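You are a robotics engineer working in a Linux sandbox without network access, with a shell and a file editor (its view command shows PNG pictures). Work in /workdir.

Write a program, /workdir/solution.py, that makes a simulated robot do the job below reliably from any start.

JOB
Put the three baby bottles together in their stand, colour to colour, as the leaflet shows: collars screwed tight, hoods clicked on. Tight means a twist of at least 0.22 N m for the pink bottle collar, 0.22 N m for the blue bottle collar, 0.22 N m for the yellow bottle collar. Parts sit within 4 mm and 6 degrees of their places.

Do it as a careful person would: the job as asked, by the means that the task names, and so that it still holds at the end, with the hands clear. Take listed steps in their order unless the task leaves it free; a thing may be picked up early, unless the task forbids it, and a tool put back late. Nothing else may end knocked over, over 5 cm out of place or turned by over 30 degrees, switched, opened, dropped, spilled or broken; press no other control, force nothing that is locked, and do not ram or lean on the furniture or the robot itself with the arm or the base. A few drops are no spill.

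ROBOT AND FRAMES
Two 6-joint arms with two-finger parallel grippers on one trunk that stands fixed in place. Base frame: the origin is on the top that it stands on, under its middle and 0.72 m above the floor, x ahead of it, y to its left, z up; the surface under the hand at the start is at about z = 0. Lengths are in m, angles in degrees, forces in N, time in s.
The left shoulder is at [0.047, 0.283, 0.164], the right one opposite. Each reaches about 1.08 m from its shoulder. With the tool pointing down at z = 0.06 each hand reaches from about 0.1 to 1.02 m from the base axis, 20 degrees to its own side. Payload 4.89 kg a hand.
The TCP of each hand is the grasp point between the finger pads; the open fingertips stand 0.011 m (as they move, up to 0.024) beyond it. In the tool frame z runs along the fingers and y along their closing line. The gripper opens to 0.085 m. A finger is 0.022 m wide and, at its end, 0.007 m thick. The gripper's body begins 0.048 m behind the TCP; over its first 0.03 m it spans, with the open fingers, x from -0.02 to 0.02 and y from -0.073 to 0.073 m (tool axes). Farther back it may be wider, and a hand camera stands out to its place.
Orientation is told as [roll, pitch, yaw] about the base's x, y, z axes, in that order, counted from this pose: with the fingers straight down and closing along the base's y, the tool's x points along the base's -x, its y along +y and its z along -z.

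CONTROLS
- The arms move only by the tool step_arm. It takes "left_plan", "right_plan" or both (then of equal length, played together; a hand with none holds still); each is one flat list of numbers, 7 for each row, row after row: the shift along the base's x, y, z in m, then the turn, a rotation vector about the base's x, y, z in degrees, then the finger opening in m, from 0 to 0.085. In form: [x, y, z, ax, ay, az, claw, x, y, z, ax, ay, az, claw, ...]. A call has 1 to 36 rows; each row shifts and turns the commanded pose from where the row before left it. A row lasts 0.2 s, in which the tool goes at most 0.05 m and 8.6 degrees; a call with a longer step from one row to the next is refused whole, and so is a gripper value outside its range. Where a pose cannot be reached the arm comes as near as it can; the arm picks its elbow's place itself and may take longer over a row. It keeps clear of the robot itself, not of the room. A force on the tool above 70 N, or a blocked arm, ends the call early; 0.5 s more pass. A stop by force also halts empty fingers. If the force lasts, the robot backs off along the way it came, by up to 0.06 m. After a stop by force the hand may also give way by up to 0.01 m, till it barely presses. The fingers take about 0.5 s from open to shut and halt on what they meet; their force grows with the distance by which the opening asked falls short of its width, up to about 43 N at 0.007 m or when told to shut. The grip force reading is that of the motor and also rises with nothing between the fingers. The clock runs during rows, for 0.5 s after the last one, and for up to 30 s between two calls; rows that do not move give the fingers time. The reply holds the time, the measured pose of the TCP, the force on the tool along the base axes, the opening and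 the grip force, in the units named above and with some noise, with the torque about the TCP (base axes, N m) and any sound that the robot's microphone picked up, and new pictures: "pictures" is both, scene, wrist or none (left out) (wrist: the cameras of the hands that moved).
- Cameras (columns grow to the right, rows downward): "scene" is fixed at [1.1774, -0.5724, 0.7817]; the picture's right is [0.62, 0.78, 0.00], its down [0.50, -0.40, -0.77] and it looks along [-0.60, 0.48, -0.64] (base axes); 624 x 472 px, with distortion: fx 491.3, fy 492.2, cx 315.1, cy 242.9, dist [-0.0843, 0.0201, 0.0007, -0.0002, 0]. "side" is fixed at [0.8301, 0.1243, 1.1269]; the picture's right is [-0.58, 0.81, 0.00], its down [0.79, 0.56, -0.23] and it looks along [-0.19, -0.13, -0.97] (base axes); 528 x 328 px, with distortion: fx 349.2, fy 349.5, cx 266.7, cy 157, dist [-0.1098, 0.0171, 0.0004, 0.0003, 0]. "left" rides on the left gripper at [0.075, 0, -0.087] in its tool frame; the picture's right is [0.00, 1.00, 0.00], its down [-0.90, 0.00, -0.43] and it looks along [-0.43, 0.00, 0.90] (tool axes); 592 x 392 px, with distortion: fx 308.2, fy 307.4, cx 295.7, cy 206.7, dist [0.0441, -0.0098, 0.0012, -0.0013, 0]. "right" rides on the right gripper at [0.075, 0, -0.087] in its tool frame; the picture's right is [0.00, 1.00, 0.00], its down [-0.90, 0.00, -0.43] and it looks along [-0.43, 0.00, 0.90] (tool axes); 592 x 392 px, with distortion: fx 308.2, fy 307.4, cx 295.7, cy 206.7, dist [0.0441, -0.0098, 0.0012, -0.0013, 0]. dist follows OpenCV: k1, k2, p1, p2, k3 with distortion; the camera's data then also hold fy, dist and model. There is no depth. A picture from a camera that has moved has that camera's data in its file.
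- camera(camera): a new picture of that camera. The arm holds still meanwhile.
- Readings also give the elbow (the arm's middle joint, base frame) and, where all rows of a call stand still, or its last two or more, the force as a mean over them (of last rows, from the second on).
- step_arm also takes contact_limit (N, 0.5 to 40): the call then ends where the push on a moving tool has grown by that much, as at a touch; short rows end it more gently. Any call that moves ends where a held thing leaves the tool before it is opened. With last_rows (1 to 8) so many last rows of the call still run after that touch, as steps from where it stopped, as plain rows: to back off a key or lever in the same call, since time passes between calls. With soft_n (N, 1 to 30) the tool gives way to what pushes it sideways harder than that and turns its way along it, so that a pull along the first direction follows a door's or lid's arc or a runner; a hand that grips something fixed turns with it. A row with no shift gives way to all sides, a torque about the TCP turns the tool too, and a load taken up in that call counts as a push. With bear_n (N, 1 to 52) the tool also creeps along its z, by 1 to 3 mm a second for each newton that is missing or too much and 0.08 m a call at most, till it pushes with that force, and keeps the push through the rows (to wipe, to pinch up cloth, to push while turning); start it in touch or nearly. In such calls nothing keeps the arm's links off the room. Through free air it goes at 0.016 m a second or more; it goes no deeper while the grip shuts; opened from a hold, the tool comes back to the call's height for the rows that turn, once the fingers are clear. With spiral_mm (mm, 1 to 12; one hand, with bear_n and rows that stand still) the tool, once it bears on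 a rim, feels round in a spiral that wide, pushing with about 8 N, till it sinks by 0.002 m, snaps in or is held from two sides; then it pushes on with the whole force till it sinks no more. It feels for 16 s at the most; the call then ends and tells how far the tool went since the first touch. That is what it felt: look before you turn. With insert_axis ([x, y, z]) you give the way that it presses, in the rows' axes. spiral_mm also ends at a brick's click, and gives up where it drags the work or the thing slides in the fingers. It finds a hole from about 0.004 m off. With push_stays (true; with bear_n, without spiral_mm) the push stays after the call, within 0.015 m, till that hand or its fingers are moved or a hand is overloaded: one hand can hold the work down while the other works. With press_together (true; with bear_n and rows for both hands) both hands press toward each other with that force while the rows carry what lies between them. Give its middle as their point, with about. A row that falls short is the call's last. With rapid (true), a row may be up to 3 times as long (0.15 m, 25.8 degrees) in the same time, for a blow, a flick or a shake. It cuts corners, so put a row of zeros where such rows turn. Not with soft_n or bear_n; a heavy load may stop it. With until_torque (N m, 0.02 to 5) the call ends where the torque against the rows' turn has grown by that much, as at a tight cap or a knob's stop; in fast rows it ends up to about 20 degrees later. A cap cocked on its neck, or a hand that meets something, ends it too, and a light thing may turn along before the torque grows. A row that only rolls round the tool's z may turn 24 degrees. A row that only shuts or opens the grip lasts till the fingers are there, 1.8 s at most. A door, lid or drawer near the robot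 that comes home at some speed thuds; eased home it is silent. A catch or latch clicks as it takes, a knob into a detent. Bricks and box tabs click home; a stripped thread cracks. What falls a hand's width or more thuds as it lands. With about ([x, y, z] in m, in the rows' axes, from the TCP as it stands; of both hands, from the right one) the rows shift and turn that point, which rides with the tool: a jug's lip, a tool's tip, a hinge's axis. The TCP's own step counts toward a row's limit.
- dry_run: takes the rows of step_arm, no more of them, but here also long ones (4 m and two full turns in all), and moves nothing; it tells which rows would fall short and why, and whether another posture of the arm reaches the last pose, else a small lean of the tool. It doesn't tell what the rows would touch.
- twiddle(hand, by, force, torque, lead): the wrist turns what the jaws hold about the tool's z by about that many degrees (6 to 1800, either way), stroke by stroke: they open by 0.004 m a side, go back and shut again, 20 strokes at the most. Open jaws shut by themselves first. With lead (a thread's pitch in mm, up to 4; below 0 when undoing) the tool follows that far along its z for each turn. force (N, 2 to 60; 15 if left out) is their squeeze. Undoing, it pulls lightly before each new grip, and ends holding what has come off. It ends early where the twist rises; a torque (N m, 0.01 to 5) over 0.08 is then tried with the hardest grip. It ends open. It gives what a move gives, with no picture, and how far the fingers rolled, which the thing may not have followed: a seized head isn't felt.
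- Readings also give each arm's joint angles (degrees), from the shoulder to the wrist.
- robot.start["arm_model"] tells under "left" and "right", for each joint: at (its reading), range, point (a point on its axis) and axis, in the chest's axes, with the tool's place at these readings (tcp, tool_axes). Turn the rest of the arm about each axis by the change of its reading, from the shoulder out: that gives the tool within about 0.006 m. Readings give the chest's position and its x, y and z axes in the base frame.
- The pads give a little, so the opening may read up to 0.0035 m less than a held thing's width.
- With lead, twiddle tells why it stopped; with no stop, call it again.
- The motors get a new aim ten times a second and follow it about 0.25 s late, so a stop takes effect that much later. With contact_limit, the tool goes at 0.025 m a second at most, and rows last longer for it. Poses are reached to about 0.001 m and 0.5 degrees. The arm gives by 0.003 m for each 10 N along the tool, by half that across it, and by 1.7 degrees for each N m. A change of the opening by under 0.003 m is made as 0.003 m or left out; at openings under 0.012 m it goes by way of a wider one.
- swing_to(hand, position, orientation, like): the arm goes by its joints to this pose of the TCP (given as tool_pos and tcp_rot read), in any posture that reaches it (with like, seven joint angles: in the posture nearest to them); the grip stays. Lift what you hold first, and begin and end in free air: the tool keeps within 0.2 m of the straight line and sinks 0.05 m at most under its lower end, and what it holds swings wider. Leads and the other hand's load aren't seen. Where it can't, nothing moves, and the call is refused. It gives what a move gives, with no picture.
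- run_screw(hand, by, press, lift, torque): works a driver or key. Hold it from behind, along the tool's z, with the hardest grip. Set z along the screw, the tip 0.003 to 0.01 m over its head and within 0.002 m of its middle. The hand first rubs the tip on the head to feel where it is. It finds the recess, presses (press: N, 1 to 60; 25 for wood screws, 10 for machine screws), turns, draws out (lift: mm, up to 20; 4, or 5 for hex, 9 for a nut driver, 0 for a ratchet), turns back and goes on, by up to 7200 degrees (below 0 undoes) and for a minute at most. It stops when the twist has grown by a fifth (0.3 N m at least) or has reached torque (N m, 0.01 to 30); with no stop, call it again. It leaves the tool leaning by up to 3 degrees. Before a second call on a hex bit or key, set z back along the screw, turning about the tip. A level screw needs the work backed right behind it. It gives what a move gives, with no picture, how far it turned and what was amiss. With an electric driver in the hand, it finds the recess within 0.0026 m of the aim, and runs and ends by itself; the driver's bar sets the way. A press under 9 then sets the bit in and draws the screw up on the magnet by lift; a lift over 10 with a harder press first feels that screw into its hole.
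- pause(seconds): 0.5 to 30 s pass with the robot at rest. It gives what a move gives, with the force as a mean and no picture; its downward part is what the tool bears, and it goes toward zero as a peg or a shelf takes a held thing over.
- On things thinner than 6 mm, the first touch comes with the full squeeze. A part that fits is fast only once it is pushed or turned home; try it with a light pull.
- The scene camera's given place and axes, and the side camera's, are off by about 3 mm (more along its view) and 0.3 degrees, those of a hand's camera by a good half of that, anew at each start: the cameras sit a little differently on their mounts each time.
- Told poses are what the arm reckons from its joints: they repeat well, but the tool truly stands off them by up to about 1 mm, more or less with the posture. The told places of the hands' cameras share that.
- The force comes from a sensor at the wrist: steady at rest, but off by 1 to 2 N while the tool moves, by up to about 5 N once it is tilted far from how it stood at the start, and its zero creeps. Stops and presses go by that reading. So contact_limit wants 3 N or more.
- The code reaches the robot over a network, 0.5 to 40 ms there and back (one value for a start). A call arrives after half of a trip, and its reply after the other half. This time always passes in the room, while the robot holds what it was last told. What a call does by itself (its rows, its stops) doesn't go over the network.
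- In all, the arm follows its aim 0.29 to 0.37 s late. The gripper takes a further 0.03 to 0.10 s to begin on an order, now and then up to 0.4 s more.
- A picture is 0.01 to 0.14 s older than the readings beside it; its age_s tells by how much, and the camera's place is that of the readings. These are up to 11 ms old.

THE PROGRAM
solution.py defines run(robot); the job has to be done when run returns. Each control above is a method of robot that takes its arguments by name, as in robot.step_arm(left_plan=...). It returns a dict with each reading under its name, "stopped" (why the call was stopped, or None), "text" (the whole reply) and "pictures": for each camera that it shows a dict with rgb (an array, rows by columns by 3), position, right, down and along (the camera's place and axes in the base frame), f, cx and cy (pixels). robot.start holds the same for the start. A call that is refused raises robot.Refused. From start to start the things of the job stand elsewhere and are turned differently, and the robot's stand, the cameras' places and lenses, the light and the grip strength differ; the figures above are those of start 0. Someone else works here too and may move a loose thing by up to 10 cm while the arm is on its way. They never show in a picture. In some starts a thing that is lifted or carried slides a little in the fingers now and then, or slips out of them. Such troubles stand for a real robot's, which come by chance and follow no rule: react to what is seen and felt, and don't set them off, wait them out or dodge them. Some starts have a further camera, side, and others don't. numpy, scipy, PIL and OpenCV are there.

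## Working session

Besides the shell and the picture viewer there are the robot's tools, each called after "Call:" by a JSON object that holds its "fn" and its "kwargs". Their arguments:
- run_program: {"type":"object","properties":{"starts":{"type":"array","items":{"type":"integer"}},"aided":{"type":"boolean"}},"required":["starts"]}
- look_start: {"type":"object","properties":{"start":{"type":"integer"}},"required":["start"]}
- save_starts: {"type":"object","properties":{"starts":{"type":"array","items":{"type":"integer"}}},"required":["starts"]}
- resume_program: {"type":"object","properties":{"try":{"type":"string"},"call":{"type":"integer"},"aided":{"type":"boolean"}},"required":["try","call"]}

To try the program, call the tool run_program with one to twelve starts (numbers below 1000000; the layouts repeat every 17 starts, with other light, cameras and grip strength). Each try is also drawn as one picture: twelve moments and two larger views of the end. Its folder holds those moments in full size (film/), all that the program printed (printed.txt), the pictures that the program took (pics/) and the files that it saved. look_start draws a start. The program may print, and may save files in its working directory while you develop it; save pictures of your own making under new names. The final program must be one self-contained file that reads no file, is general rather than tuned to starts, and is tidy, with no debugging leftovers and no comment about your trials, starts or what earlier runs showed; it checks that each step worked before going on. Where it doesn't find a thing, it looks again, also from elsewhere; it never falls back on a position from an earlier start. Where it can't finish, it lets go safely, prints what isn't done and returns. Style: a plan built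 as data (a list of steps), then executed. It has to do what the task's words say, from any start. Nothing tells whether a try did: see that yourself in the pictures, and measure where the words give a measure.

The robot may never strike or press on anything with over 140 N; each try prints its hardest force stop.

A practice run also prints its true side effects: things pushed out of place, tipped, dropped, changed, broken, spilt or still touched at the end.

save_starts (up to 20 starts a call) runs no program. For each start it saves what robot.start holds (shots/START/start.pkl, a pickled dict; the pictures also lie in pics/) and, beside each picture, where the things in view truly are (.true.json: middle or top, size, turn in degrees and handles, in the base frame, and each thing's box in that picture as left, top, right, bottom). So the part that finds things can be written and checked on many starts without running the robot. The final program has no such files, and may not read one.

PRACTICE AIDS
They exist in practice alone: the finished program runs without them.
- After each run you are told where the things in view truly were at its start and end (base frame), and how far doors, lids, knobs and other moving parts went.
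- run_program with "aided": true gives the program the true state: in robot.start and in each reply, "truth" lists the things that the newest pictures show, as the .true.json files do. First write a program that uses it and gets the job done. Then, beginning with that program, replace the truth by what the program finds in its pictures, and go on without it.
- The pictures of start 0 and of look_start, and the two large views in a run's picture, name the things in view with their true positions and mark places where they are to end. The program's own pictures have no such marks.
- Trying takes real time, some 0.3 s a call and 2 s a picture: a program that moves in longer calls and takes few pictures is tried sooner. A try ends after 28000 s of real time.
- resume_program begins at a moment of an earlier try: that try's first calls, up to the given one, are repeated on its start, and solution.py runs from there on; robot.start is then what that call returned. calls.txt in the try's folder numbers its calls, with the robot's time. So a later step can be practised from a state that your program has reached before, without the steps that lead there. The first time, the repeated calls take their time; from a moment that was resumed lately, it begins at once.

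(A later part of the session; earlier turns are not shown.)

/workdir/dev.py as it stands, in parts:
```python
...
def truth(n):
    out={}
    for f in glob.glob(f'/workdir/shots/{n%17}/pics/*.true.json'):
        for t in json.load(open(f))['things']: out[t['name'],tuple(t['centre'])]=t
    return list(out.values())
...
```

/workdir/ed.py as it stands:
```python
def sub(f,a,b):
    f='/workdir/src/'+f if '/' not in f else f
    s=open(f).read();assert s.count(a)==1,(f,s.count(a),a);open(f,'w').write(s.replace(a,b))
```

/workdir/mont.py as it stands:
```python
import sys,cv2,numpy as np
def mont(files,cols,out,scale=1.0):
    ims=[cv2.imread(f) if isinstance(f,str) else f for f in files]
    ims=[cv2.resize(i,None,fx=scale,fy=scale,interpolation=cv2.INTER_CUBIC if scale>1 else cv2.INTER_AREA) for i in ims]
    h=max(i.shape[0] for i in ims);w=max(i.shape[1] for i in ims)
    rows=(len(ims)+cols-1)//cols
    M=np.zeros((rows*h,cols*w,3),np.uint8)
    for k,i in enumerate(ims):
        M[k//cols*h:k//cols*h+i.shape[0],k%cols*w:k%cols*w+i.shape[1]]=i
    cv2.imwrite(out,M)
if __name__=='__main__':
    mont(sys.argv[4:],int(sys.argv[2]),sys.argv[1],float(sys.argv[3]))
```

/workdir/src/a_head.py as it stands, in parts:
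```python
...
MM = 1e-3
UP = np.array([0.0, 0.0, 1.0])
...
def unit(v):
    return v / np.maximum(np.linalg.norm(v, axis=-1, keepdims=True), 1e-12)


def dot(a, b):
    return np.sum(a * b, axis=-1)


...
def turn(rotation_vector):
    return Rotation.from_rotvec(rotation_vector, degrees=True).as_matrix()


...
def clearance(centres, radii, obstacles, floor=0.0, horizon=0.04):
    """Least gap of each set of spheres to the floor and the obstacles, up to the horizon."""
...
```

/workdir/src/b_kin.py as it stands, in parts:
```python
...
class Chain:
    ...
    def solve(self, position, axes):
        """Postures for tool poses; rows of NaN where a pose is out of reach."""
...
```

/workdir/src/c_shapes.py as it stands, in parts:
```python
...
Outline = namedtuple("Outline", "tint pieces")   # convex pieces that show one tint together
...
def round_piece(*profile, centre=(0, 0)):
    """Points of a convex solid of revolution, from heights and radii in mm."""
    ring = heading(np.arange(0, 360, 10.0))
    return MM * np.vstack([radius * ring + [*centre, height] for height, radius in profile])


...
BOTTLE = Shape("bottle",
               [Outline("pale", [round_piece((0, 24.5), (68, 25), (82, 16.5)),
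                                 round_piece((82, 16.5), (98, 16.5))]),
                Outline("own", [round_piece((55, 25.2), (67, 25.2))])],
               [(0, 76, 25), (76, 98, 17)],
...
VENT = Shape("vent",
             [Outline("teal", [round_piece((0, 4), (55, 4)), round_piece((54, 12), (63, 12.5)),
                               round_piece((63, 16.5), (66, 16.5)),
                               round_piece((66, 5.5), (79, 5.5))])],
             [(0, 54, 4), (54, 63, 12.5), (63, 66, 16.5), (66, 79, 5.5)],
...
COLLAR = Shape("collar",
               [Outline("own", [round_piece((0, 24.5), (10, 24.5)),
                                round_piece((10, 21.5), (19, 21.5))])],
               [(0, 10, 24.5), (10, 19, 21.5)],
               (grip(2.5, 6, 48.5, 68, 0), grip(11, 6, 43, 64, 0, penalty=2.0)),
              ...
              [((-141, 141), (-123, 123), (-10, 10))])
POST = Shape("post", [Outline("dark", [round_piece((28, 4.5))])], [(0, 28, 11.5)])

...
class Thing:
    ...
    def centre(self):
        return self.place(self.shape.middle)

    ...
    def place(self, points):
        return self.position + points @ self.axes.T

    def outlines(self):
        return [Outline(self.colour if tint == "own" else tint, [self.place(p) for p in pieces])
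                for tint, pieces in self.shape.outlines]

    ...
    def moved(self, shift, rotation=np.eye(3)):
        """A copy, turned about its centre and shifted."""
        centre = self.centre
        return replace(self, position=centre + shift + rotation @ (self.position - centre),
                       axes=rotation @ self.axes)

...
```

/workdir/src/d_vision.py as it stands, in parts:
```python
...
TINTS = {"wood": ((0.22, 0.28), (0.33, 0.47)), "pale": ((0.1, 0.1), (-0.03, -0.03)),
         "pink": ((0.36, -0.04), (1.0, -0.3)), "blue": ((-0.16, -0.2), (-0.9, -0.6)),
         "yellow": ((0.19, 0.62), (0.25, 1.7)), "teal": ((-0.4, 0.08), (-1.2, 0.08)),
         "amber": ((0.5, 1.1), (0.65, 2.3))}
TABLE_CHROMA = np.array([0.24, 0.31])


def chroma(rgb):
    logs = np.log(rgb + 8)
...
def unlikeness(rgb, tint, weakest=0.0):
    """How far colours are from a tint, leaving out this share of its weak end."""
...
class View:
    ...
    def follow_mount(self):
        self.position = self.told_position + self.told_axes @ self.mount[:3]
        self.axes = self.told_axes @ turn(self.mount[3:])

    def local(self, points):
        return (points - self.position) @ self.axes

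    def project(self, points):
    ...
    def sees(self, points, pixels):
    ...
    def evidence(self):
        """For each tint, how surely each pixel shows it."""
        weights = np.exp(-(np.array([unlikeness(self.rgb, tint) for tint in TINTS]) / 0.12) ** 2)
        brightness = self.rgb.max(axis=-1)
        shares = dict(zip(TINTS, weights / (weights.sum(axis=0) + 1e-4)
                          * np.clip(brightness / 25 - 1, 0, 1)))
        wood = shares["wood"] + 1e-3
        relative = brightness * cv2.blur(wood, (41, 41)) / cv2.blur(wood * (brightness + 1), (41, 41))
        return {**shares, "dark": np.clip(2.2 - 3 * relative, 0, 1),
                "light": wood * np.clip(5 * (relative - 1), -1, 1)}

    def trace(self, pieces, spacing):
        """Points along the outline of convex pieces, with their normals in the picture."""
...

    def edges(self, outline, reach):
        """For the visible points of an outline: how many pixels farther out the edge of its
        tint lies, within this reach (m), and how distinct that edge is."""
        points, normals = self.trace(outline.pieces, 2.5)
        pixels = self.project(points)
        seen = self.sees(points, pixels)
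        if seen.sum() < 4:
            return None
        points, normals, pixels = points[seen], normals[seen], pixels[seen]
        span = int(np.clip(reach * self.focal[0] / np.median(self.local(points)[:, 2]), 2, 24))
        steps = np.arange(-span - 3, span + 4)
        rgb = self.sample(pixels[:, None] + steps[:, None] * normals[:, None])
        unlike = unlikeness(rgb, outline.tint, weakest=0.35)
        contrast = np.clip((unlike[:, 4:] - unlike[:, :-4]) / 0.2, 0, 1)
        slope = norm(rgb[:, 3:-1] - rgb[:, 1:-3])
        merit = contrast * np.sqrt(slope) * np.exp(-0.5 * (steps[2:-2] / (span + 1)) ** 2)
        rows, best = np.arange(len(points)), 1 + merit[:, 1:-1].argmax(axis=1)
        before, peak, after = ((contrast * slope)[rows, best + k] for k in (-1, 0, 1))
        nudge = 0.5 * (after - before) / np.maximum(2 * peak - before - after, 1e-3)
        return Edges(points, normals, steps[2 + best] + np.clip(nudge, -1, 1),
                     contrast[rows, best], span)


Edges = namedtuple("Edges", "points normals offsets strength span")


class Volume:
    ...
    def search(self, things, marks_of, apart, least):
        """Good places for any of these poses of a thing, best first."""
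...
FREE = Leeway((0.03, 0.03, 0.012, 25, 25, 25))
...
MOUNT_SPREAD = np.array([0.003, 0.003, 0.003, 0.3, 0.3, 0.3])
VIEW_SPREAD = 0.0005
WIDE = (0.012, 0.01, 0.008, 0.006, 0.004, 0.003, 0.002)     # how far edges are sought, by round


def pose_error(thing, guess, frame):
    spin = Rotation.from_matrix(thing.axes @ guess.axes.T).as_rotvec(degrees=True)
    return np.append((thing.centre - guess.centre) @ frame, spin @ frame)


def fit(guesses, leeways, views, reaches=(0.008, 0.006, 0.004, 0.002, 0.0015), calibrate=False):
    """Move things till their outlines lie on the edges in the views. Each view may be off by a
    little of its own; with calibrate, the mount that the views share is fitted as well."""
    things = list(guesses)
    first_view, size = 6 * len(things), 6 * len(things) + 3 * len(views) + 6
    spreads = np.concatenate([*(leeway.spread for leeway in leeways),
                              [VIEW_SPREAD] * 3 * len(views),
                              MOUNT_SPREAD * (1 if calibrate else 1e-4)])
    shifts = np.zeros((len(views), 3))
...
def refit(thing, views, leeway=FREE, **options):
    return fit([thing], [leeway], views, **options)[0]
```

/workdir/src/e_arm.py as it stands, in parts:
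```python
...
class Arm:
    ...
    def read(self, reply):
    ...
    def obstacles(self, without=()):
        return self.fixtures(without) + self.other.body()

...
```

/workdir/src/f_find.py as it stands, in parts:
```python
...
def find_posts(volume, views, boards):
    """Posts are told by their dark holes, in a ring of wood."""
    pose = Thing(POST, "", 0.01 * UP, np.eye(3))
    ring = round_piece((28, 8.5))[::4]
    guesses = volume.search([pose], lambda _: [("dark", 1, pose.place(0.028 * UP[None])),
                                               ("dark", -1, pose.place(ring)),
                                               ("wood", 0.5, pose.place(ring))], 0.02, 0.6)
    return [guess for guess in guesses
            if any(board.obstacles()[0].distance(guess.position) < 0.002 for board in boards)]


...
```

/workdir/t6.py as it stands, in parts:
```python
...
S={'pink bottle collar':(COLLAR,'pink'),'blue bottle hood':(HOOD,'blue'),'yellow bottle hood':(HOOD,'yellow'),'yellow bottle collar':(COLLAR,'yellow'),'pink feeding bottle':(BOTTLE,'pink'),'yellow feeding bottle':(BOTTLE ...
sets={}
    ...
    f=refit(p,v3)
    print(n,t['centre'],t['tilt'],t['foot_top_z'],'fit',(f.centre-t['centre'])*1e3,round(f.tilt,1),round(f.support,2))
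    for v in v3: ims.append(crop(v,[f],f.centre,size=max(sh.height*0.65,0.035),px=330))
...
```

View /workdir/v/a.png

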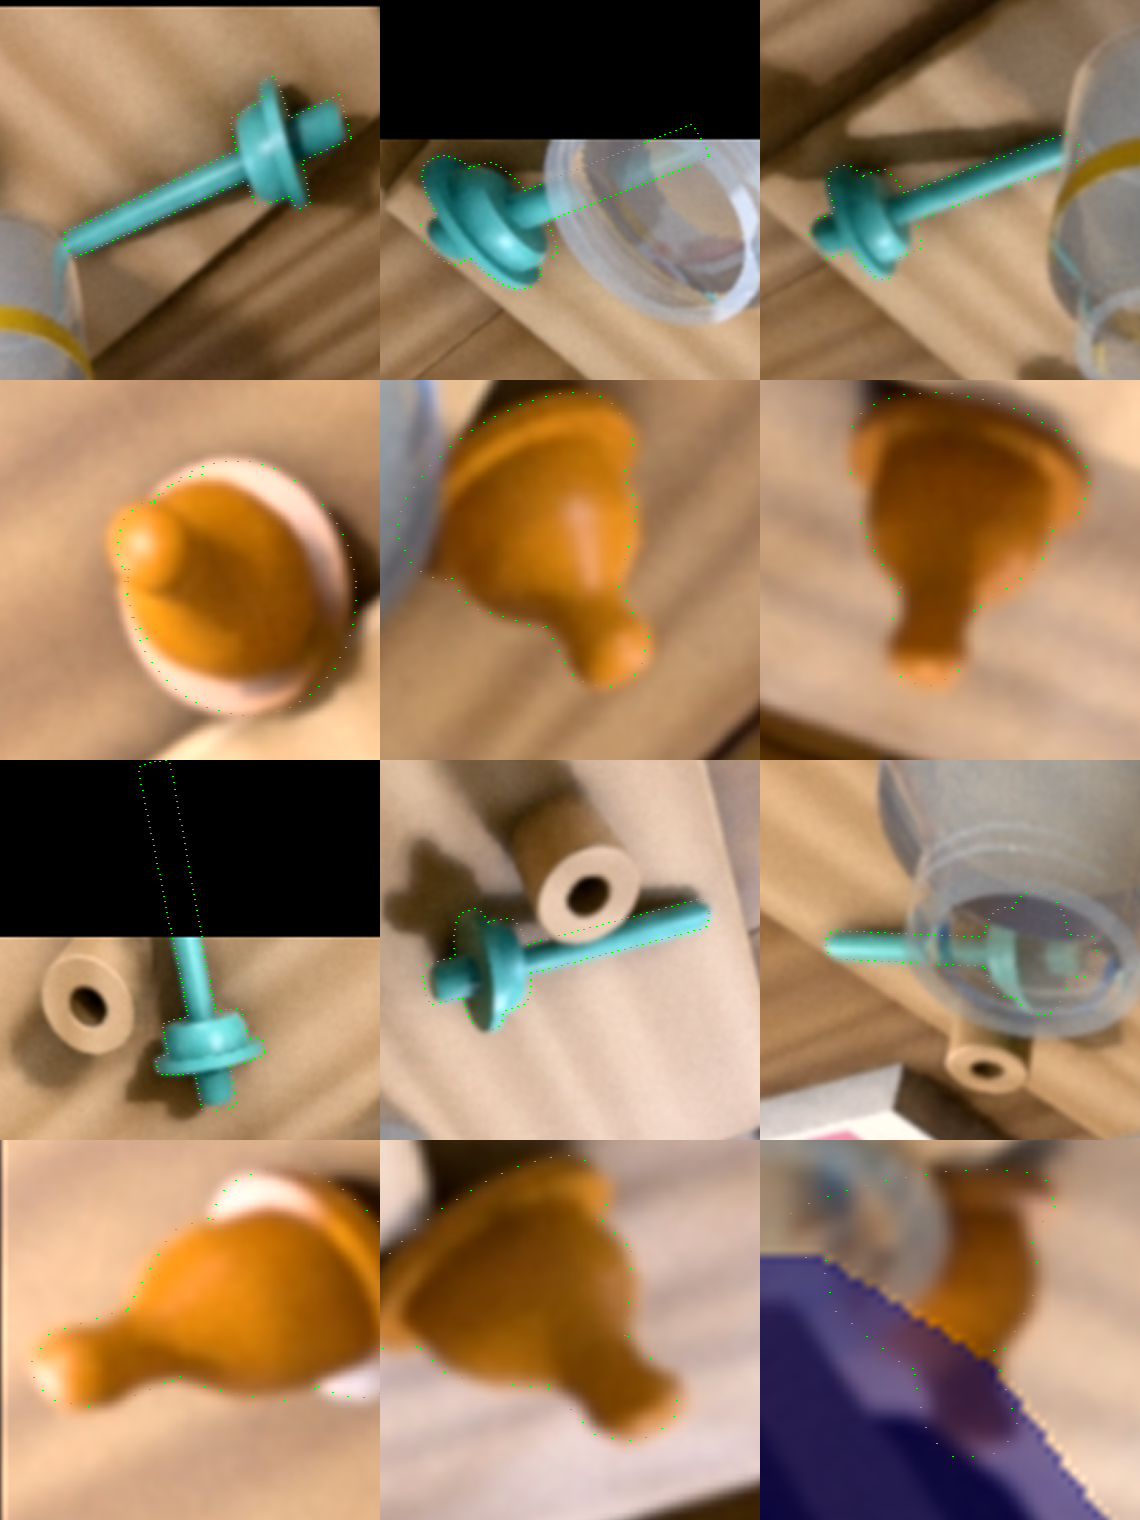

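```bash
cd /workdir && python3 - <<'EOF'
from ed import sub
sub('c_shapes.py','''               [Outline("pale", [round_piece((0, 24.5), (68, 25), (82, 16.5)),
                                 round_piece((82, 16.5), (98, 16.5))]),
                Outline("own", [round_piece((55, 25.2), (67, 25.2))])],''','''               [Outline("pale", [round_piece((0, 19), (5, 24.2), (69, 24.5), (82, 16.5)),
                                 round_piece((82, 16.5), (98, 16.5))]),
                Outline("own", [round_piece((56.5, 25.2), (68.5, 25.2))])],''')
sub('c_shapes.py','''[round_piece((0, 4), (55, 4)), round_piece((54, 12), (63, 12.5)),
                               round_piece((63, 16.5), (66, 16.5)),
                               round_piece((66, 5.5), (79, 5.5))])],''','''[round_piece((0, 3.5), (55, 3.5)),
                               round_piece((55, 10), (57, 11.8), (63, 12.3)),
                               round_piece((63, 16.5), (66, 16.5)),
                               round_piece((66, 5.3), (78, 5.3), (79, 4.3))])],''')
sub('c_shapes.py','''               [Outline("own", [round_piece((0, 24.5), (10, 24.5)),
                                round_piece((10, 21.5), (19, 21.5))])],
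               [(0, 10, 24.5), (10, 19, 21.5)],''','''               [Outline("own", [round_piece((0, 23.5), (1, 24.3), (11, 24.3)),
                                round_piece((11, 21.5), (19, 21.5))]),
                Outline("dark", [round_piece((19, 13.3))])],
               [(0, 11, 24.5), (11, 19, 21.5)],''')
sub('c_shapes.py','''round_piece((28, 4.5))])], [(0, 28, 11.5)])''','''round_piece((34, 4.5))])], [(0, 34, 11.5)])''')
EOF
cat > t9.py <<'EOF'
from t6 import *
for n,(t,v3) in sets.items():
    sh,c=S[n];p=Thing(sh,c,np.zeros(3),np.eye(3));p=p.moved(np.array(t['centre'])-p.centre)
    f=refit(p,v3)
    print(n,'fit',(f.centre-t['centre'])*1e3,round(f.tilt,1),round(f.support,2))
    if t['tilt']: continue
    p=replace(f,axes=np.eye(3),position=np.array([*f.centre[:2],t['foot_top_z'][0]]))
    for o in p.outlines():
        acc=[]
        for v in v3:
            e=v.edges(o,0.003)
            if e is None: continue
            z=(e.points-p.position)[:,2]*1e3
            acc.append(np.c_[z,e.offsets*v.local(e.points)[:,2]/v.focal[0]*1e3,e.strength])
        if not acc: continue
        acc=np.vstack(acc);acc=acc[acc[:,2]>0.5]
        b=np.round(acc[:,0]/3)*3
        print('   ',o.tint,' '.join(f'{k:.0f}:{np.median(acc[b==k,1]):+.1f}({(b==k).sum()})' for k in np.unique(b) if (b==k).sum()>5))
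EOF
python3 t9.py | tail -22
```

```text
left [ 0.0012 -0.0011  0.0009 -0.0664  0.0809 -0.1614] [ 0.439  -0.0304  0.    ] 0.8979482886109748
right [ 0.0003  0.0006 -0.0007 -0.0917 -0.0278  0.1014] [ 0.4388 -0.0312  0.    ] 0.8818769656833989
pink bottle collar fit [ 0.2881 -0.0637 -0.7875] 14.6 0.87
blue bottle hood fit [ 0.1147 -0.3306  0.3363] 0.3 0.75
    blue 0:-0.1(116) 6:-0.1(8) 9:-0.4(7) 12:-0.0(6) 15:-0.4(7) 18:-0.3(7) 21:-0.1(6) 24:-0.3(7) 27:-0.6(7) 30:-0.3(6) 33:-0.0(7) 36:-0.2(7) 39:+0.1(66) 42:+0.4(56)
    blue 0:-0.1(115) 3:+0.1(6) 6:+1.1(61)
yellow bottle hood fit [0.3504 0.3904 0.4508] 0.9 0.62
    yellow 0:+0.1(110) 6:+0.5(15) 9:+0.5(7) 12:-0.0(6) 15:-0.0(7) 18:-0.1(7) 21:-0.2(6) 24:-0.1(7) 27:-0.6(7) 30:-0.2(6) 33:+0.1(7) 36:-0.1(7) 39:+0.2(62) 42:+0.2(53)
    yellow 0:+0.1(109) 3:+0.4(7) 6:+0.7(69)
yellow bottle collar fit [ 0.7902 -0.2791 -1.6128] 0.3 0.86
    yellow 0:+0.3(102) 3:+0.2(6) 6:+0.0(7) 12:-0.1(59) 18:-0.7(102)
    dark 18:+0.0(132)
pink feeding bottle fit [ 0.1236 -0.7766  1.1865] 0.4 0.44
    pale 0:-0.7(12) 6:+1.0(64) 15:-1.3(7) 18:-0.6(7) 21:-0.7(7) 24:+0.7(7) 30:+0.8(7) 33:+0.6(6) 36:+0.5(6) 63:-1.3(6) 66:-1.3(7) 69:+0.9(32) 99:+0.7(54)
    pink 57:-0.7(114) 60:+0.3(7) 63:+0.1(7) 66:+0.5(6) 69:+0.5(79)
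yellow feeding bottle fit [-0.586  -1.6643  0.9291] 0.8 0.47
    pale 0:+3.0(14) 6:+0.7(57) 9:+0.9(6) 15:+0.3(8) 18:-0.3(6) 21:-0.2(8) 27:+0.1(8) 30:-0.3(6) 33:-0.2(7) 39:-0.4(7) 48:-1.4(7) 60:-1.3(6) 63:-0.3(7) 66:-0.3(7) 69:+0.7(45) 72:+0.9(7) 81:+1.5(6) 90:+0.2(9) 93:+0.2(9) 96:+0.5(7) 99:+0.4(88)
    yellow 57:-0.8(116) 60:+0.4(7) 69:-0.1(33)
vent tube fit [-0.1258 -0.3611  0.3777] 0.7 0.63
    teal 0:+1.0(8) 33:+1.4(7) 36:+0.9(6) 57:-0.4(16) 63:-0.6(65) 66:+0.5(88) 78:+0.3(19)
bottle teat fit [-0.5219 -0.7963 -1.0493] 1.5 0.49
    amber 0:+0.2(49) 3:-0.1(48) 12:-0.4(25) 30:+0.0(15)
```

```bash
cd /workdir && python3 - <<'EOF'
from ed import sub
sub('c_shapes.py','round_piece((0, 19), (5, 24.2), (69, 24.5), (82, 16.5))','round_piece((0, 21), (4, 24.5), (70, 24.7), (83, 16.5))')
sub('c_shapes.py','round_piece((56.5, 25.2), (68.5, 25.2))','round_piece((57.5, 25.3), (69, 25.3))')
sub('c_shapes.py','round_piece((11, 21.5), (19, 21.5))]),\n                Outline("dark", [round_piece((19, 13.3))])]','round_piece((11, 21.5), (17, 21.5), (19, 20))]),\n                Outline("dark", [round_piece((18.5, 13.3))])]')
EOF
cat dev_survey.py; cat t5.py; python3 - <<'EOF'
import sys;sys.path.insert(0,'/workdir')
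from dev import *
for n in range(17):
    tr=truth(n);P=np.array([t['centre'] for t in tr if t['name']!='bottle stand']);s=[t for t in tr if t['name']=='bottle stand'][0]
    print(n,len(tr),'x',P[:,0].min(),P[:,0].max(),'y',P[:,1].min(),P[:,1].max(),'stand',s['centre'][:2],s['yaw'])
EOF
```

```text
def run(robot):
    things=[];L,Rr=arms=Arm(robot,'left',things),Arm(robot,'right',things);L.other,Rr.other=Rr,L
    mounts={a.side:a.mount for a in arms}
    views=[L.view(p,mounts.get(k,np.zeros(6))) for k,p in robot.start['pictures'].items()]
    for a in arms:
        head,lean,*_,spin=a.posture
        lean=min(lean,0)
        a.follow([a.posture,np.array([head,lean,65-lean,25,90,spin])])
    views+=[a.picture() for a in arms]+[L.view(robot.camera(camera='scene')['pictures']['scene'],np.zeros(6))]
    lf=find_leaflet(views);things.append(lf)
    st=find_stand(views);things.append(st)
    print(lf.position.round(3),round(lf.support,2),round(st.support,2))
    for a in arms: a.settle_in()
    for a,s in zip(arms,(1,-1)):
        a.other.park()
        mine=[]
        for k in range(4):
            mine.append(a.look(st.centre,0.28,30,unlike=mine,without=[st]))
        st2=refit(st,mine,LEVEL,calibrate=True,reaches=(0.01,0.006,0.004,0.003,0.002,0.0015));print(a.side,(a.mount*[1e3,1e3,1e3,1,1,1]).round(2),st2.position.round(4),st2.support)
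        for x,y in ((0.62,0.18),(0.62,0.42),(0.38,0.42),(0.15,0.15)):
            try: a.look(np.array([x,s*y,0.02]),0.38,8)
            except Trouble as e: print(x,s*y,e)
from dev import *
for r in [RUNS[int(i)] for i in sys.argv[1:]]:
    vs,things,L,Rr=surveyed(r);tr=truth(start_of(r))
    t=time.time();vol=Volume(vs,0.004,np.arange(0.01,0.11,0.007));t1=time.time()
    boards=find_boards(vol,vs);posts=find_posts(vol,vs,boards);t2=time.time()
    parts=find_parts(vol,vs,ALL,things);t3=time.time()
    print(r,'t',round(t1-t,1),round(t2-t1,1),round(t3-t2,1),'boards',[(b.position[:2].round(3).tolist(),round(float(b.support),2)) for b in boards],'posts',[(p.position[:2].round(3).tolist(),round(float(p.support),2)) for p in posts],len(parts))
    for p in sorted(parts,key=lambda p:p.shape.name):
        t=match(p,tr);e=(p.centre-t['centre'])*1e3
        rivals=[c for c in find_parts.candidates if norm(c.centre-p.centre)<0.03 and (c.shape is not p.shape or c.colour!=p.colour or angle_between(c.axis,p.axis)>40)]
        rv=max(rivals,key=merit,default=None)
        if len(sys.argv)<4 or norm(e)>2 or abs(p.tilt-t['tilt'])>4 or merit(p)<0.6: print(f'  {str(p):14} e={e.round(1)} tilt {p.tilt:.0f}/{t["tilt"]} sup {p.support:.2f}',rv and f'rival {rv} {rv.tilt:.0f} {merit(rv):.2f}')
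    far=[c for c in find_parts.candidates if all(norm(c.centre-t['centre'])>0.04 for t in tr[:]) ]
    print('  ghost',[(str(c),c.centre.round(2).tolist(),round(float(merit(c)),2)) for c in sorted(far,key=merit)[-2:]])
    pickle.dump([(p.shape.name,p.colour,p.position,p.axes) for p in parts+boards+posts+things],open(f'v/{r}.pkl','wb'))
0 16 x 0.36 0.662 y -0.5 0.409 stand [0.473, 0.02] 161.0
1 16 x 0.319 0.637 y -0.438 0.398 stand [0.464, -0.016] 87.0
2 16 x 0.366 0.65 y -0.439 0.393 stand [0.471, 0.027] 161.0
3 16 x 0.369 0.602 y -0.494 0.402 stand [0.471, -0.029] -65.0
4 16 x 0.302 0.662 y -0.594 0.287 stand [0.424, -0.12] 71.0
5 16 x 0.351 0.646 y -0.396 0.401 stand [0.439, -0.03] 82.0
6 16 x 0.4 0.656 y -0.491 0.399 stand [0.44, 0.005] 75.0
7 16 x 0.321 0.663 y -0.438 0.379 stand [0.443, 0.026] 98.0
8 16 x 0.327 0.663 y -0.489 0.406 stand [0.473, -0.02] 90.0
9 16 x 0.386 0.66 y -0.445 0.379 stand [0.471, -0.101] 173.0
10 16 x 0.353 0.651 y -0.436 0.405 stand [0.464, -0.015] 92.0
11 16 x 0.082 0.736 y -0.21 0.42 stand [0.377, 0.061] 140.0
12 16 x 0.387 0.665 y -0.442 0.407 stand [0.473, -0.02] 90.0
13 16 x 0.1 0.745 y -0.271 0.343 stand [0.391, 0.076] 45.0
14 16 x 0.401 0.661 y -0.486 0.394 stand [0.475, -0.023] 11.0
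15 16 x 0.364 0.641 y -0.444 0.401 stand [0.471, -0.075] -170.0
16 16 x 0.37 0.663 y -0.316 0.463 stand [0.428, 0.078] 84.0
```

```bash
cd /workdir && python3 - <<'EOF'
from ed import sub
sub('d_vision.py','''        wood = shares["wood"] + 1e-3
        relative = brightness * cv2.blur(wood, (41, 41)) / cv2.blur(wood * (brightness + 1), (41, 41))
''','''        wood, patch = shares["wood"] + 1e-3, (41, 41)
        relative = brightness * cv2.blur(wood, patch) / cv2.blur(wood * (brightness + 1), patch)
''')
sub('d_vision.py','''    def edges(self, outline, reach):
        """For the visible points of an outline: how many pixels farther out the edge of its
        tint lies, within this reach (m), and how distinct that edge is."""
        points, normals = self.trace(outline.pieces, 2.5)
        pixels = self.project(points)
        seen = self.sees(points, pixels)
        if seen.sum() < 4:
            return None
        points, normals, pixels = points[seen], normals[seen], pixels[seen]
        span = int(np.clip(reach * self.focal[0] / np.median(self.local(points)[:, 2]), 2, 24))
''','''    def edges(self, outline, reach, solids):
        """For the points of an outline that these solids do not hide: how many pixels farther
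        out the edge of its tint lies, within this reach (m), and how distinct that edge is."""
        points, normals = self.trace(outline.pieces, 2.5)
        pixels = self.project(points)
        seen = self.sees(points, pixels)
        if solids and seen.any():
            rays = points[:, None] + RAY_STEPS * unit(self.position - points)[:, None]
            seen &= clearance(rays, 0.0, solids, floor=-1.0, horizon=0.0) > -0.001
        if seen.sum() < 4:
            return None
        points, normals, pixels = points[seen], normals[seen], pixels[seen]
        scale = self.focal[0] / np.median(self.local(points)[:, 2])
        span = int(np.clip(reach * scale, 2, 24))
''')
sub('d_vision.py','''        return Edges(points, normals, steps[2 + best] + np.clip(nudge, -1, 1),
                     contrast[rows, best], span)


Edges = namedtuple("Edges", "points normals offsets strength span")
''','''        likeness = (np.clip(2 - unlikeness(rgb[rows, best], outline.tint) / 0.14, 0, 1)
                    if outline.tint in TINTS else np.ones(len(rows)))
        return Edges(points, normals, steps[2 + best] + np.clip(nudge, -1, 1),
                     contrast[rows, best], likeness, span, max(MM * scale, 1.0))
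''')
sub('d_vision.py','''TABLE_CHROMA = np.array([0.24, 0.31])
''','''TABLE_CHROMA = np.array([0.24, 0.31])
RAY_STEPS = 0.004 * np.arange(1, 13)[:, None] ** 1.35
Edges = namedtuple("Edges", "points normals offsets strength likeness span blur")
''')
src=open('src/d_vision.py').read()
a=src.index('def fit(guesses')
src=src[:a]+'''def edge_slopes(view, edges, centre, frame):
    """How the edges' offsets change with a thing's shift and turn, and with the view's mount."""
    local = view.local(edges.points)
    pull = edges.normals * view.focal / local[:, 2:]
    pull = np.column_stack([pull, -dot(pull, local[:, :2]) / local[:, 2]])
    push = pull @ view.axes.T
    pose = np.hstack([push @ frame, np.radians(np.cross(edges.points - centre, push)) @ frame])
    return pose, push, -np.hstack([pull, np.radians(np.cross(local, pull))])


def fit(guesses, leeways, views, reaches=NARROW, among=(), calibrate=False):
    """Move things till their outlines lie on the edges in the views. They may hide each other,
    or be hidden by the things they are among. Each view may be off by a little of its own;
    with calibrate, the mount that the views share is fitted as well."""
    things = list(guesses)
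    first_view, size = 6 * len(things), 6 * len(things) + 3 * len(views) + 6
    spreads = np.concatenate([*(leeway.spread for leeway in leeways),
                              [VIEW_SPREAD] * 3 * len(views),
                              MOUNT_SPREAD * (1 if calibrate else 1e-4)])
    shifts = np.zeros((len(views), 3))
    for reach in reaches:
        columns = []
        for t, thing in enumerate(things):
            solids = [solid for other in (*things, *among) if other is not thing
                      for solid in other.obstacles()]
            for (v, view), outline in itertools.product(enumerate(views), thing.outlines()):
                edges = view.edges(outline._replace(pieces=[p + shifts[v] for p in outline.pieces]),
                                   reach, solids)
                if edges is not None:
                    rows, own = np.zeros((len(edges.points), size)), first_view + 3 * v
                    rows[:, 6 * t:6 * t + 6], rows[:, own:own + 3], rows[:, -6:] = edge_slopes(
                        view, edges, thing.centre, leeways[t].frame)
                    columns.append((rows * spreads, *np.broadcast_arrays(*edges[2:], t)))
        if not columns:
            return [replace(thing, support=0.0) for thing in guesses]
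        slopes, gaps, strength, likeness, spans, blur, owners = map(np.concatenate, zip(*columns))
        errors = np.concatenate([*(pose_error(thing, guess, leeway.frame) for thing, guess, leeway
                                   in zip(things, guesses, leeways)), shifts.ravel(),
                                 views[0].mount * calibrate])
        change = np.zeros(size)
        for tolerance in (0.6, 0.4, 0.25, 0.25):
            misfit = (gaps - slopes @ change) / np.maximum(tolerance * spans, 0.7)
            trust = strength * (0.3 + 0.7 * likeness) / (1 + misfit ** 2) ** 2
            change = np.linalg.solve(slopes.T @ (trust[:, None] * slopes) + np.eye(size),
                                     slopes.T @ (trust * gaps) - errors / spreads)
        hits = strength * likeness * np.exp(-0.5 * ((gaps - slopes @ change) / blur) ** 2)
        change *= spreads
        things = [replace(thing.moved(leeway.frame @ step[:3], turn(leeway.frame @ step[3:])),
                          support=hits[owners == t].sum() / ((owners == t).sum() + 8))
                  for t, (thing, leeway, step)
                  in enumerate(zip(things, leeways, change[:first_view].reshape(-1, 6)))]
        shifts += change[first_view:-6].reshape(-1, 3)
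        if calibrate:
            views[0].mount += change[-6:]
            for view in views:
                view.follow_mount()
    return things


def refit(thing, views, leeway=FREE, **options):
    return fit([thing], [leeway], views, **options)[0]
'''
src=src.replace('''WIDE = (0.012, 0.01, 0.008, 0.006, 0.004, 0.003, 0.002)     # how far edges are sought, by round
''','''NARROW = (0.008, 0.006, 0.004, 0.002, 0.0015)       # how far edges are sought, round by round
WIDE = (0.015, 0.011, 0.008, 0.006, 0.004, 0.003, 0.002, 0.0015)
''')
open('src/d_vision.py','w').write(src)
sub('f_find.py','''    ring = round_piece((28, 8.5))[::4]
    guesses = volume.search([pose], lambda _: [("dark", 1, pose.place(0.028 * UP[None])),''','''    ring = round_piece((34, 8.5))[::4]
    guesses = volume.search([pose], lambda _: [("dark", 1, pose.place(0.034 * UP[None])),''')
EOF
sed -i 's/np.arange(0.01,0.11,0.007)/np.arange(0.009,0.11,0.007)/' t5.py
python3 t5.py 0 1 2 3 4 5 6 7 8
```

```text
016_start17 t 5.8 0.5 6.7 boards [([0.51, -0.303], 0.63), ([0.509, 0.268], 0.66)] posts [([0.514, -0.306], 1.13), ([0.514, -0.386], 1.05), ([0.514, -0.222], 0.86)] 14
  blue bottle    e=[ 0.3  0.1 -0.1] tilt 89/91 sup 0.56 rival blue bottle 12 0.15
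  pink bottle    e=[0.7 0.2 1.1] tilt 1/0 sup 0.53 rival blue bottle 1 0.37
  yellow collar  e=[ 0.4 -0.3  2.2] tilt 16/16 sup 0.69 rival yellow hood 15 0.51
  pink hood      e=[1.6 0.8 1.5] tilt 15/16 sup 0.67 rival pink hood 166 0.46
  blue hood      e=[0.6 0.7 0.7] tilt 1/0 sup 0.59 rival blue hood 169 0.44
  yellow hood    e=[ 1.5 -0.3  0.9] tilt 13/13 sup 0.58 rival yellow hood 167 0.38
  vent           e=[2.  0.2 1. ] tilt 79/79 sup 0.60 rival vent 157 0.26
  ghost [('yellow hood', [0.39, 0.04, 0.04], 0.35), ('pink hood', [0.55, -0.02, 0.04], 0.38)]
016_start18 t 4.0 0.4 5.7 boards [([0.504, 0.262], 0.56), ([0.508, -0.305], 0.68)] posts [([0.514, -0.306], 1.2), ([0.514, -0.222], 1.17), ([0.514, -0.386], 1.1), ([0.502, -0.25], 0.77), ([0.522, -0.198], 0.62), ([0.554, -0.358], 0.6)] 12
  pink bottle    e=[-3.5 -0.5 -0.5] tilt 87/90 sup 0.64 rival pink collar 87 0.48
  yellow hood    e=[ 0.1  1.1 -0.8] tilt 3/0 sup 0.58 rival yellow hood 174 0.43
  pink hood      e=[-0.6  0.  -0.8] tilt 25/22 sup 0.54 rival pink hood 163 0.42
  blue hood      e=[ 0.1 -0.2 -0.1] tilt 1/0 sup 0.51 rival blue hood 176 0.39
  teat           e=[-4.5 -0.1 -2.3] tilt 13/0 sup 0.60 rival teat 122 0.53
  teat           e=[-0.9  0.  -1. ] tilt 2/0 sup 0.50 rival teat 81 0.13
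  teat           e=[-365.9 -363.1   -6.7] tilt 25/0 sup 0.50 rival teat 114 0.48
  vent           e=[-2.7  0.6  0.6] tilt 79/79 sup 0.62 rival vent 176 0.08
  vent           e=[-3.4  1.2  3.3] tilt 4/0 sup 0.56 rival vent 91 0.08
  vent           e=[-2.2 -0.6  1.7] tilt 83/79 sup 0.57 rival vent 30 0.40
  ghost [('teat', [0.21, -0.74, 0.01], 0.48), ('teat', [0.22, -0.73, 0.02], 0.5)]
016_start19 t 5.8 0.4 6.6 boards [([0.499, -0.296], 0.62), ([0.513, 0.272], 0.61)] posts [([0.51, -0.218], 1.32), ([0.502, -0.298], 1.23), ([0.498, -0.378], 1.21)] 14
  blue bottle    e=[-0.5  0.4  1.1] tilt 0/0 sup 0.58 rival pink bottle 0 0.41
  pink bottle    e=[-0.7 -0.5  0.9] tilt 1/0 sup 0.56 rival pink bottle 178 0.19
  ghost [('teat', [-0.03, -0.74, 0.02], 0.33), ('pink hood', [0.55, -0.01, 0.04], 0.33)]
016_start21 t 5.3 0.4 6.4 boards [([0.511, -0.404], 0.72), ([0.5, 0.186], 0.62)] posts [([0.514, -0.322], 1.23), ([0.518, -0.406], 1.1), ([0.522, -0.486], 0.84)] 14
  pink bottle    e=[-1.3 -1.1  1.3] tilt 90/91 sup 0.69 None
  blue bottle    e=[158.9  88.5  37.2] tilt 0/91 sup 0.42 rival pink bottle 0 0.42
  yellow hood    e=[-0.2  0.1 -1. ] tilt 1/0 sup 0.58 rival yellow hood 170 0.39
  pink hood      e=[-0.3 -1.  -0.5] tilt 13/16 sup 0.53 rival pink hood 167 0.42
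  teat           e=[-0.8 -2.2 -0.5] tilt 3/0 sup 0.56 rival teat 139 0.33
  teat           e=[-0.9 -0.5 -0.6] tilt 20/22 sup 0.54 rival teat 125 0.40
  ghost [('yellow hood', [0.44, -0.04, 0.04], 0.34), ('teat', [0.73, -0.73, 0.02], 0.36)]
016_start24 t 6.2 0.5 6.6 boards [([0.52, 0.316], 0.74), ([0.509, -0.306], 0.64)] posts [([0.514, -0.226], 1.27), ([0.514, -0.306], 1.24), ([0.514, -0.39], 1.14), ([0.57, -0.43], 0.68), ([0.538, -0.362], 0.67), ([0.618, -0.19], 0.66), ([0.646, -0.218], 0.65)] 14
  blue bottle    e=[-0.5  0.1  0.3] tilt 1/0 sup 0.48 None
  yellow bottle  e=[-0.4  0.  -0.3] tilt 1/0 sup 0.43 rival pink bottle 1 0.36
  pink bottle    e=[-1.6  0.  -1.2] tilt 89/90 sup 0.44 None
  yellow hood    e=[ 0.3 -0.1  0.5] tilt 1/0 sup 0.58 rival yellow hood 176 0.42
  blue hood      e=[-0.4 -0.4  0.9] tilt 0/0 sup 0.57 rival blue hood 172 0.43
  pink hood      e=[1.3 0.3 3.9] tilt 4/0 sup 0.46 rival pink hood 176 0.40
  teat           e=[-2.4  0.3  2.3] tilt 18/37 sup 0.53 rival teat 117 0.43
  ghost [('yellow hood', [0.42, 0.11, 0.04], 0.37), ('teat', [0.05, -0.73, 0.02], 0.39)]
016_start25 t 5.9 0.4 6.4 boards [([0.509, -0.303], 0.72), ([0.509, 0.267], 0.64)] posts [([0.514, -0.222], 1.37), ([0.514, -0.306], 1.26), ([0.514, -0.386], 1.2)] 15
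  pink bottle    e=[-0.6  1.9  1.2] tilt 89/90 sup 0.56 rival pink bottle 27 0.07
  blue bottle    e=[-0.6  1.4  0.3] tilt 1/0 sup 0.53 rival blue bottle 178 0.16
  yellow bottle  e=[0.1 0.7 0.9] tilt 92/90 sup 0.40 rival yellow bottle 95 0.15
  pink hood      e=[-0.1  0.2  0.8] tilt 2/0 sup 0.58 rival pink hood 178 0.43
  teat           e=[-0.1  1.2 -0.9] tilt 20/23 sup 0.52 rival teat 123 0.32
  teat           e=[-2.5  1.4 -2. ] tilt 12/27 sup 0.44 rival teat 122 0.19
  vent           e=[ 0.1  2.1 -0.5] tilt 78/79 sup 0.77 rival vent 1 -0.12
  ghost [('pink hood', [0.47, -0.11, 0.04], 0.37), ('yellow hood', [0.47, 0.07, 0.04], 0.37)]
016_start30 t 5.8 0.5 6.1 boards [([0.226, -0.133], 0.63), ([0.617, 0.252], 0.59)] posts [([0.286, -0.082], 1.3), ([0.226, -0.138], 1.05), ([0.17, -0.194], 0.98), ([0.57, 0.394], 0.74)] 14
  blue bottle    e=[0.1 0.4 2.5] tilt 0/0 sup 0.59 None
  pink bottle    e=[-0.2  0.2  1.4] tilt 1/0 sup 0.57 rival pink bottle 171 0.19
  yellow hood    e=[-0.2 -1.6 -0.1] tilt 4/0 sup 0.61 rival yellow hood 164 0.39
  pink hood      e=[-0.1 -1.2 -0.1] tilt 6/0 sup 0.45 rival pink collar 20 0.38
  teat           e=[0.4 1.  2.8] tilt 19/25 sup 0.67 rival teat 129 0.53
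  teat           e=[-201.2 1002.9   -6.7] tilt 112/25 sup 0.46 None
  vent           e=[0.8 0.2 4.4] tilt 2/0 sup 0.74 None
  ghost [('pink hood', [0.32, 0.02, 0.04], 0.4), ('teat', [-0.03, 0.73, 0.02], 0.44)]
016_start33 t 6.3 0.5 6.6 boards [([0.517, 0.358], 0.61), ([0.515, -0.224], 0.59)] posts [([0.502, -0.146], 1.1), ([0.534, -0.306], 1.09), ([0.518, -0.226], 1.09)] 13
  pink bottle    e=[-0.6 -0.7  1.4] tilt 1/0 sup 0.53 rival pink bottle 180 0.17
  blue bottle    e=[0.1 0.5 1. ] tilt 2/0 sup 0.53 rival blue bottle 175 0.11
  blue collar    e=[ 1.7 -1.3 -0.8] tilt 0/0 sup 0.86 rival blue hood 23 0.68
  pink collar    e=[ 1.9 -0.2 -1.4] tilt 0/0 sup 0.72 rival pink hood 10 0.44
  yellow hood    e=[ 1.9 -0.6 -0.4] tilt 1/0 sup 0.56 rival yellow hood 178 0.51
  blue hood      e=[ 0.9 -0.4 -0.2] tilt 1/0 sup 0.53 rival blue hood 174 0.39
  pink hood      e=[-205.6 -244.5    9.6] tilt 3/0 sup 0.46 rival pink collar 5 0.35
  teat           e=[-1.  -1.5 -0.1] tilt 1/0 sup 0.58 rival teat 136 0.31
  vent           e=[-0.  -1.5  1.5] tilt 70/70 sup 0.80 None
  vent           e=[ 0.3 -0.7  1.9] tilt 71/69 sup 0.59 None
  ghost [('teat', [-0.11, 0.04, 0.03], 0.42), ('pink hood', [0.41, -0.01, 0.04], 0.46)]
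015_start11 t 5.4 0.4 6.1 boards [([0.229, -0.098], 0.71), ([0.653, 0.289], 0.56)] posts [([0.29, -0.042], 0.9), ([0.51, 0.326], 0.66)] 13
  blue bottle    e=[-0.4 -0.2  1.3] tilt 1/0 sup 0.59 rival blue bottle 179 0.24
  pink bottle    e=[0.3 0.1 1. ] tilt 1/0 sup 0.55 rival blue bottle 1 0.37
  pink collar    e=[0.2 0.5 0.1] tilt 1/0 sup 0.60 rival pink collar 172 0.39
  yellow hood    e=[-0.   1.  -0.5] tilt 2/0 sup 0.58 rival yellow hood 82 0.44
  blue hood      e=[-0.9  0.3  0.5] tilt 0/0 sup 0.51 rival blue hood 164 0.41
  pink hood      e=[-1.  -0.3  0.8] tilt 22/20 sup 0.50 rival pink hood 111 0.41
  vent           e=[-0.3  0.1  0.7] tilt 1/0 sup 0.49 None
  vent           e=[0.  0.5 1. ] tilt 2/0 sup 0.36 rival vent 172 0.14
  ghost [('teat', [0.1, 0.74, 0.02], 0.34), ('yellow hood', [0.31, 0.11, 0.04], 0.41)]
```

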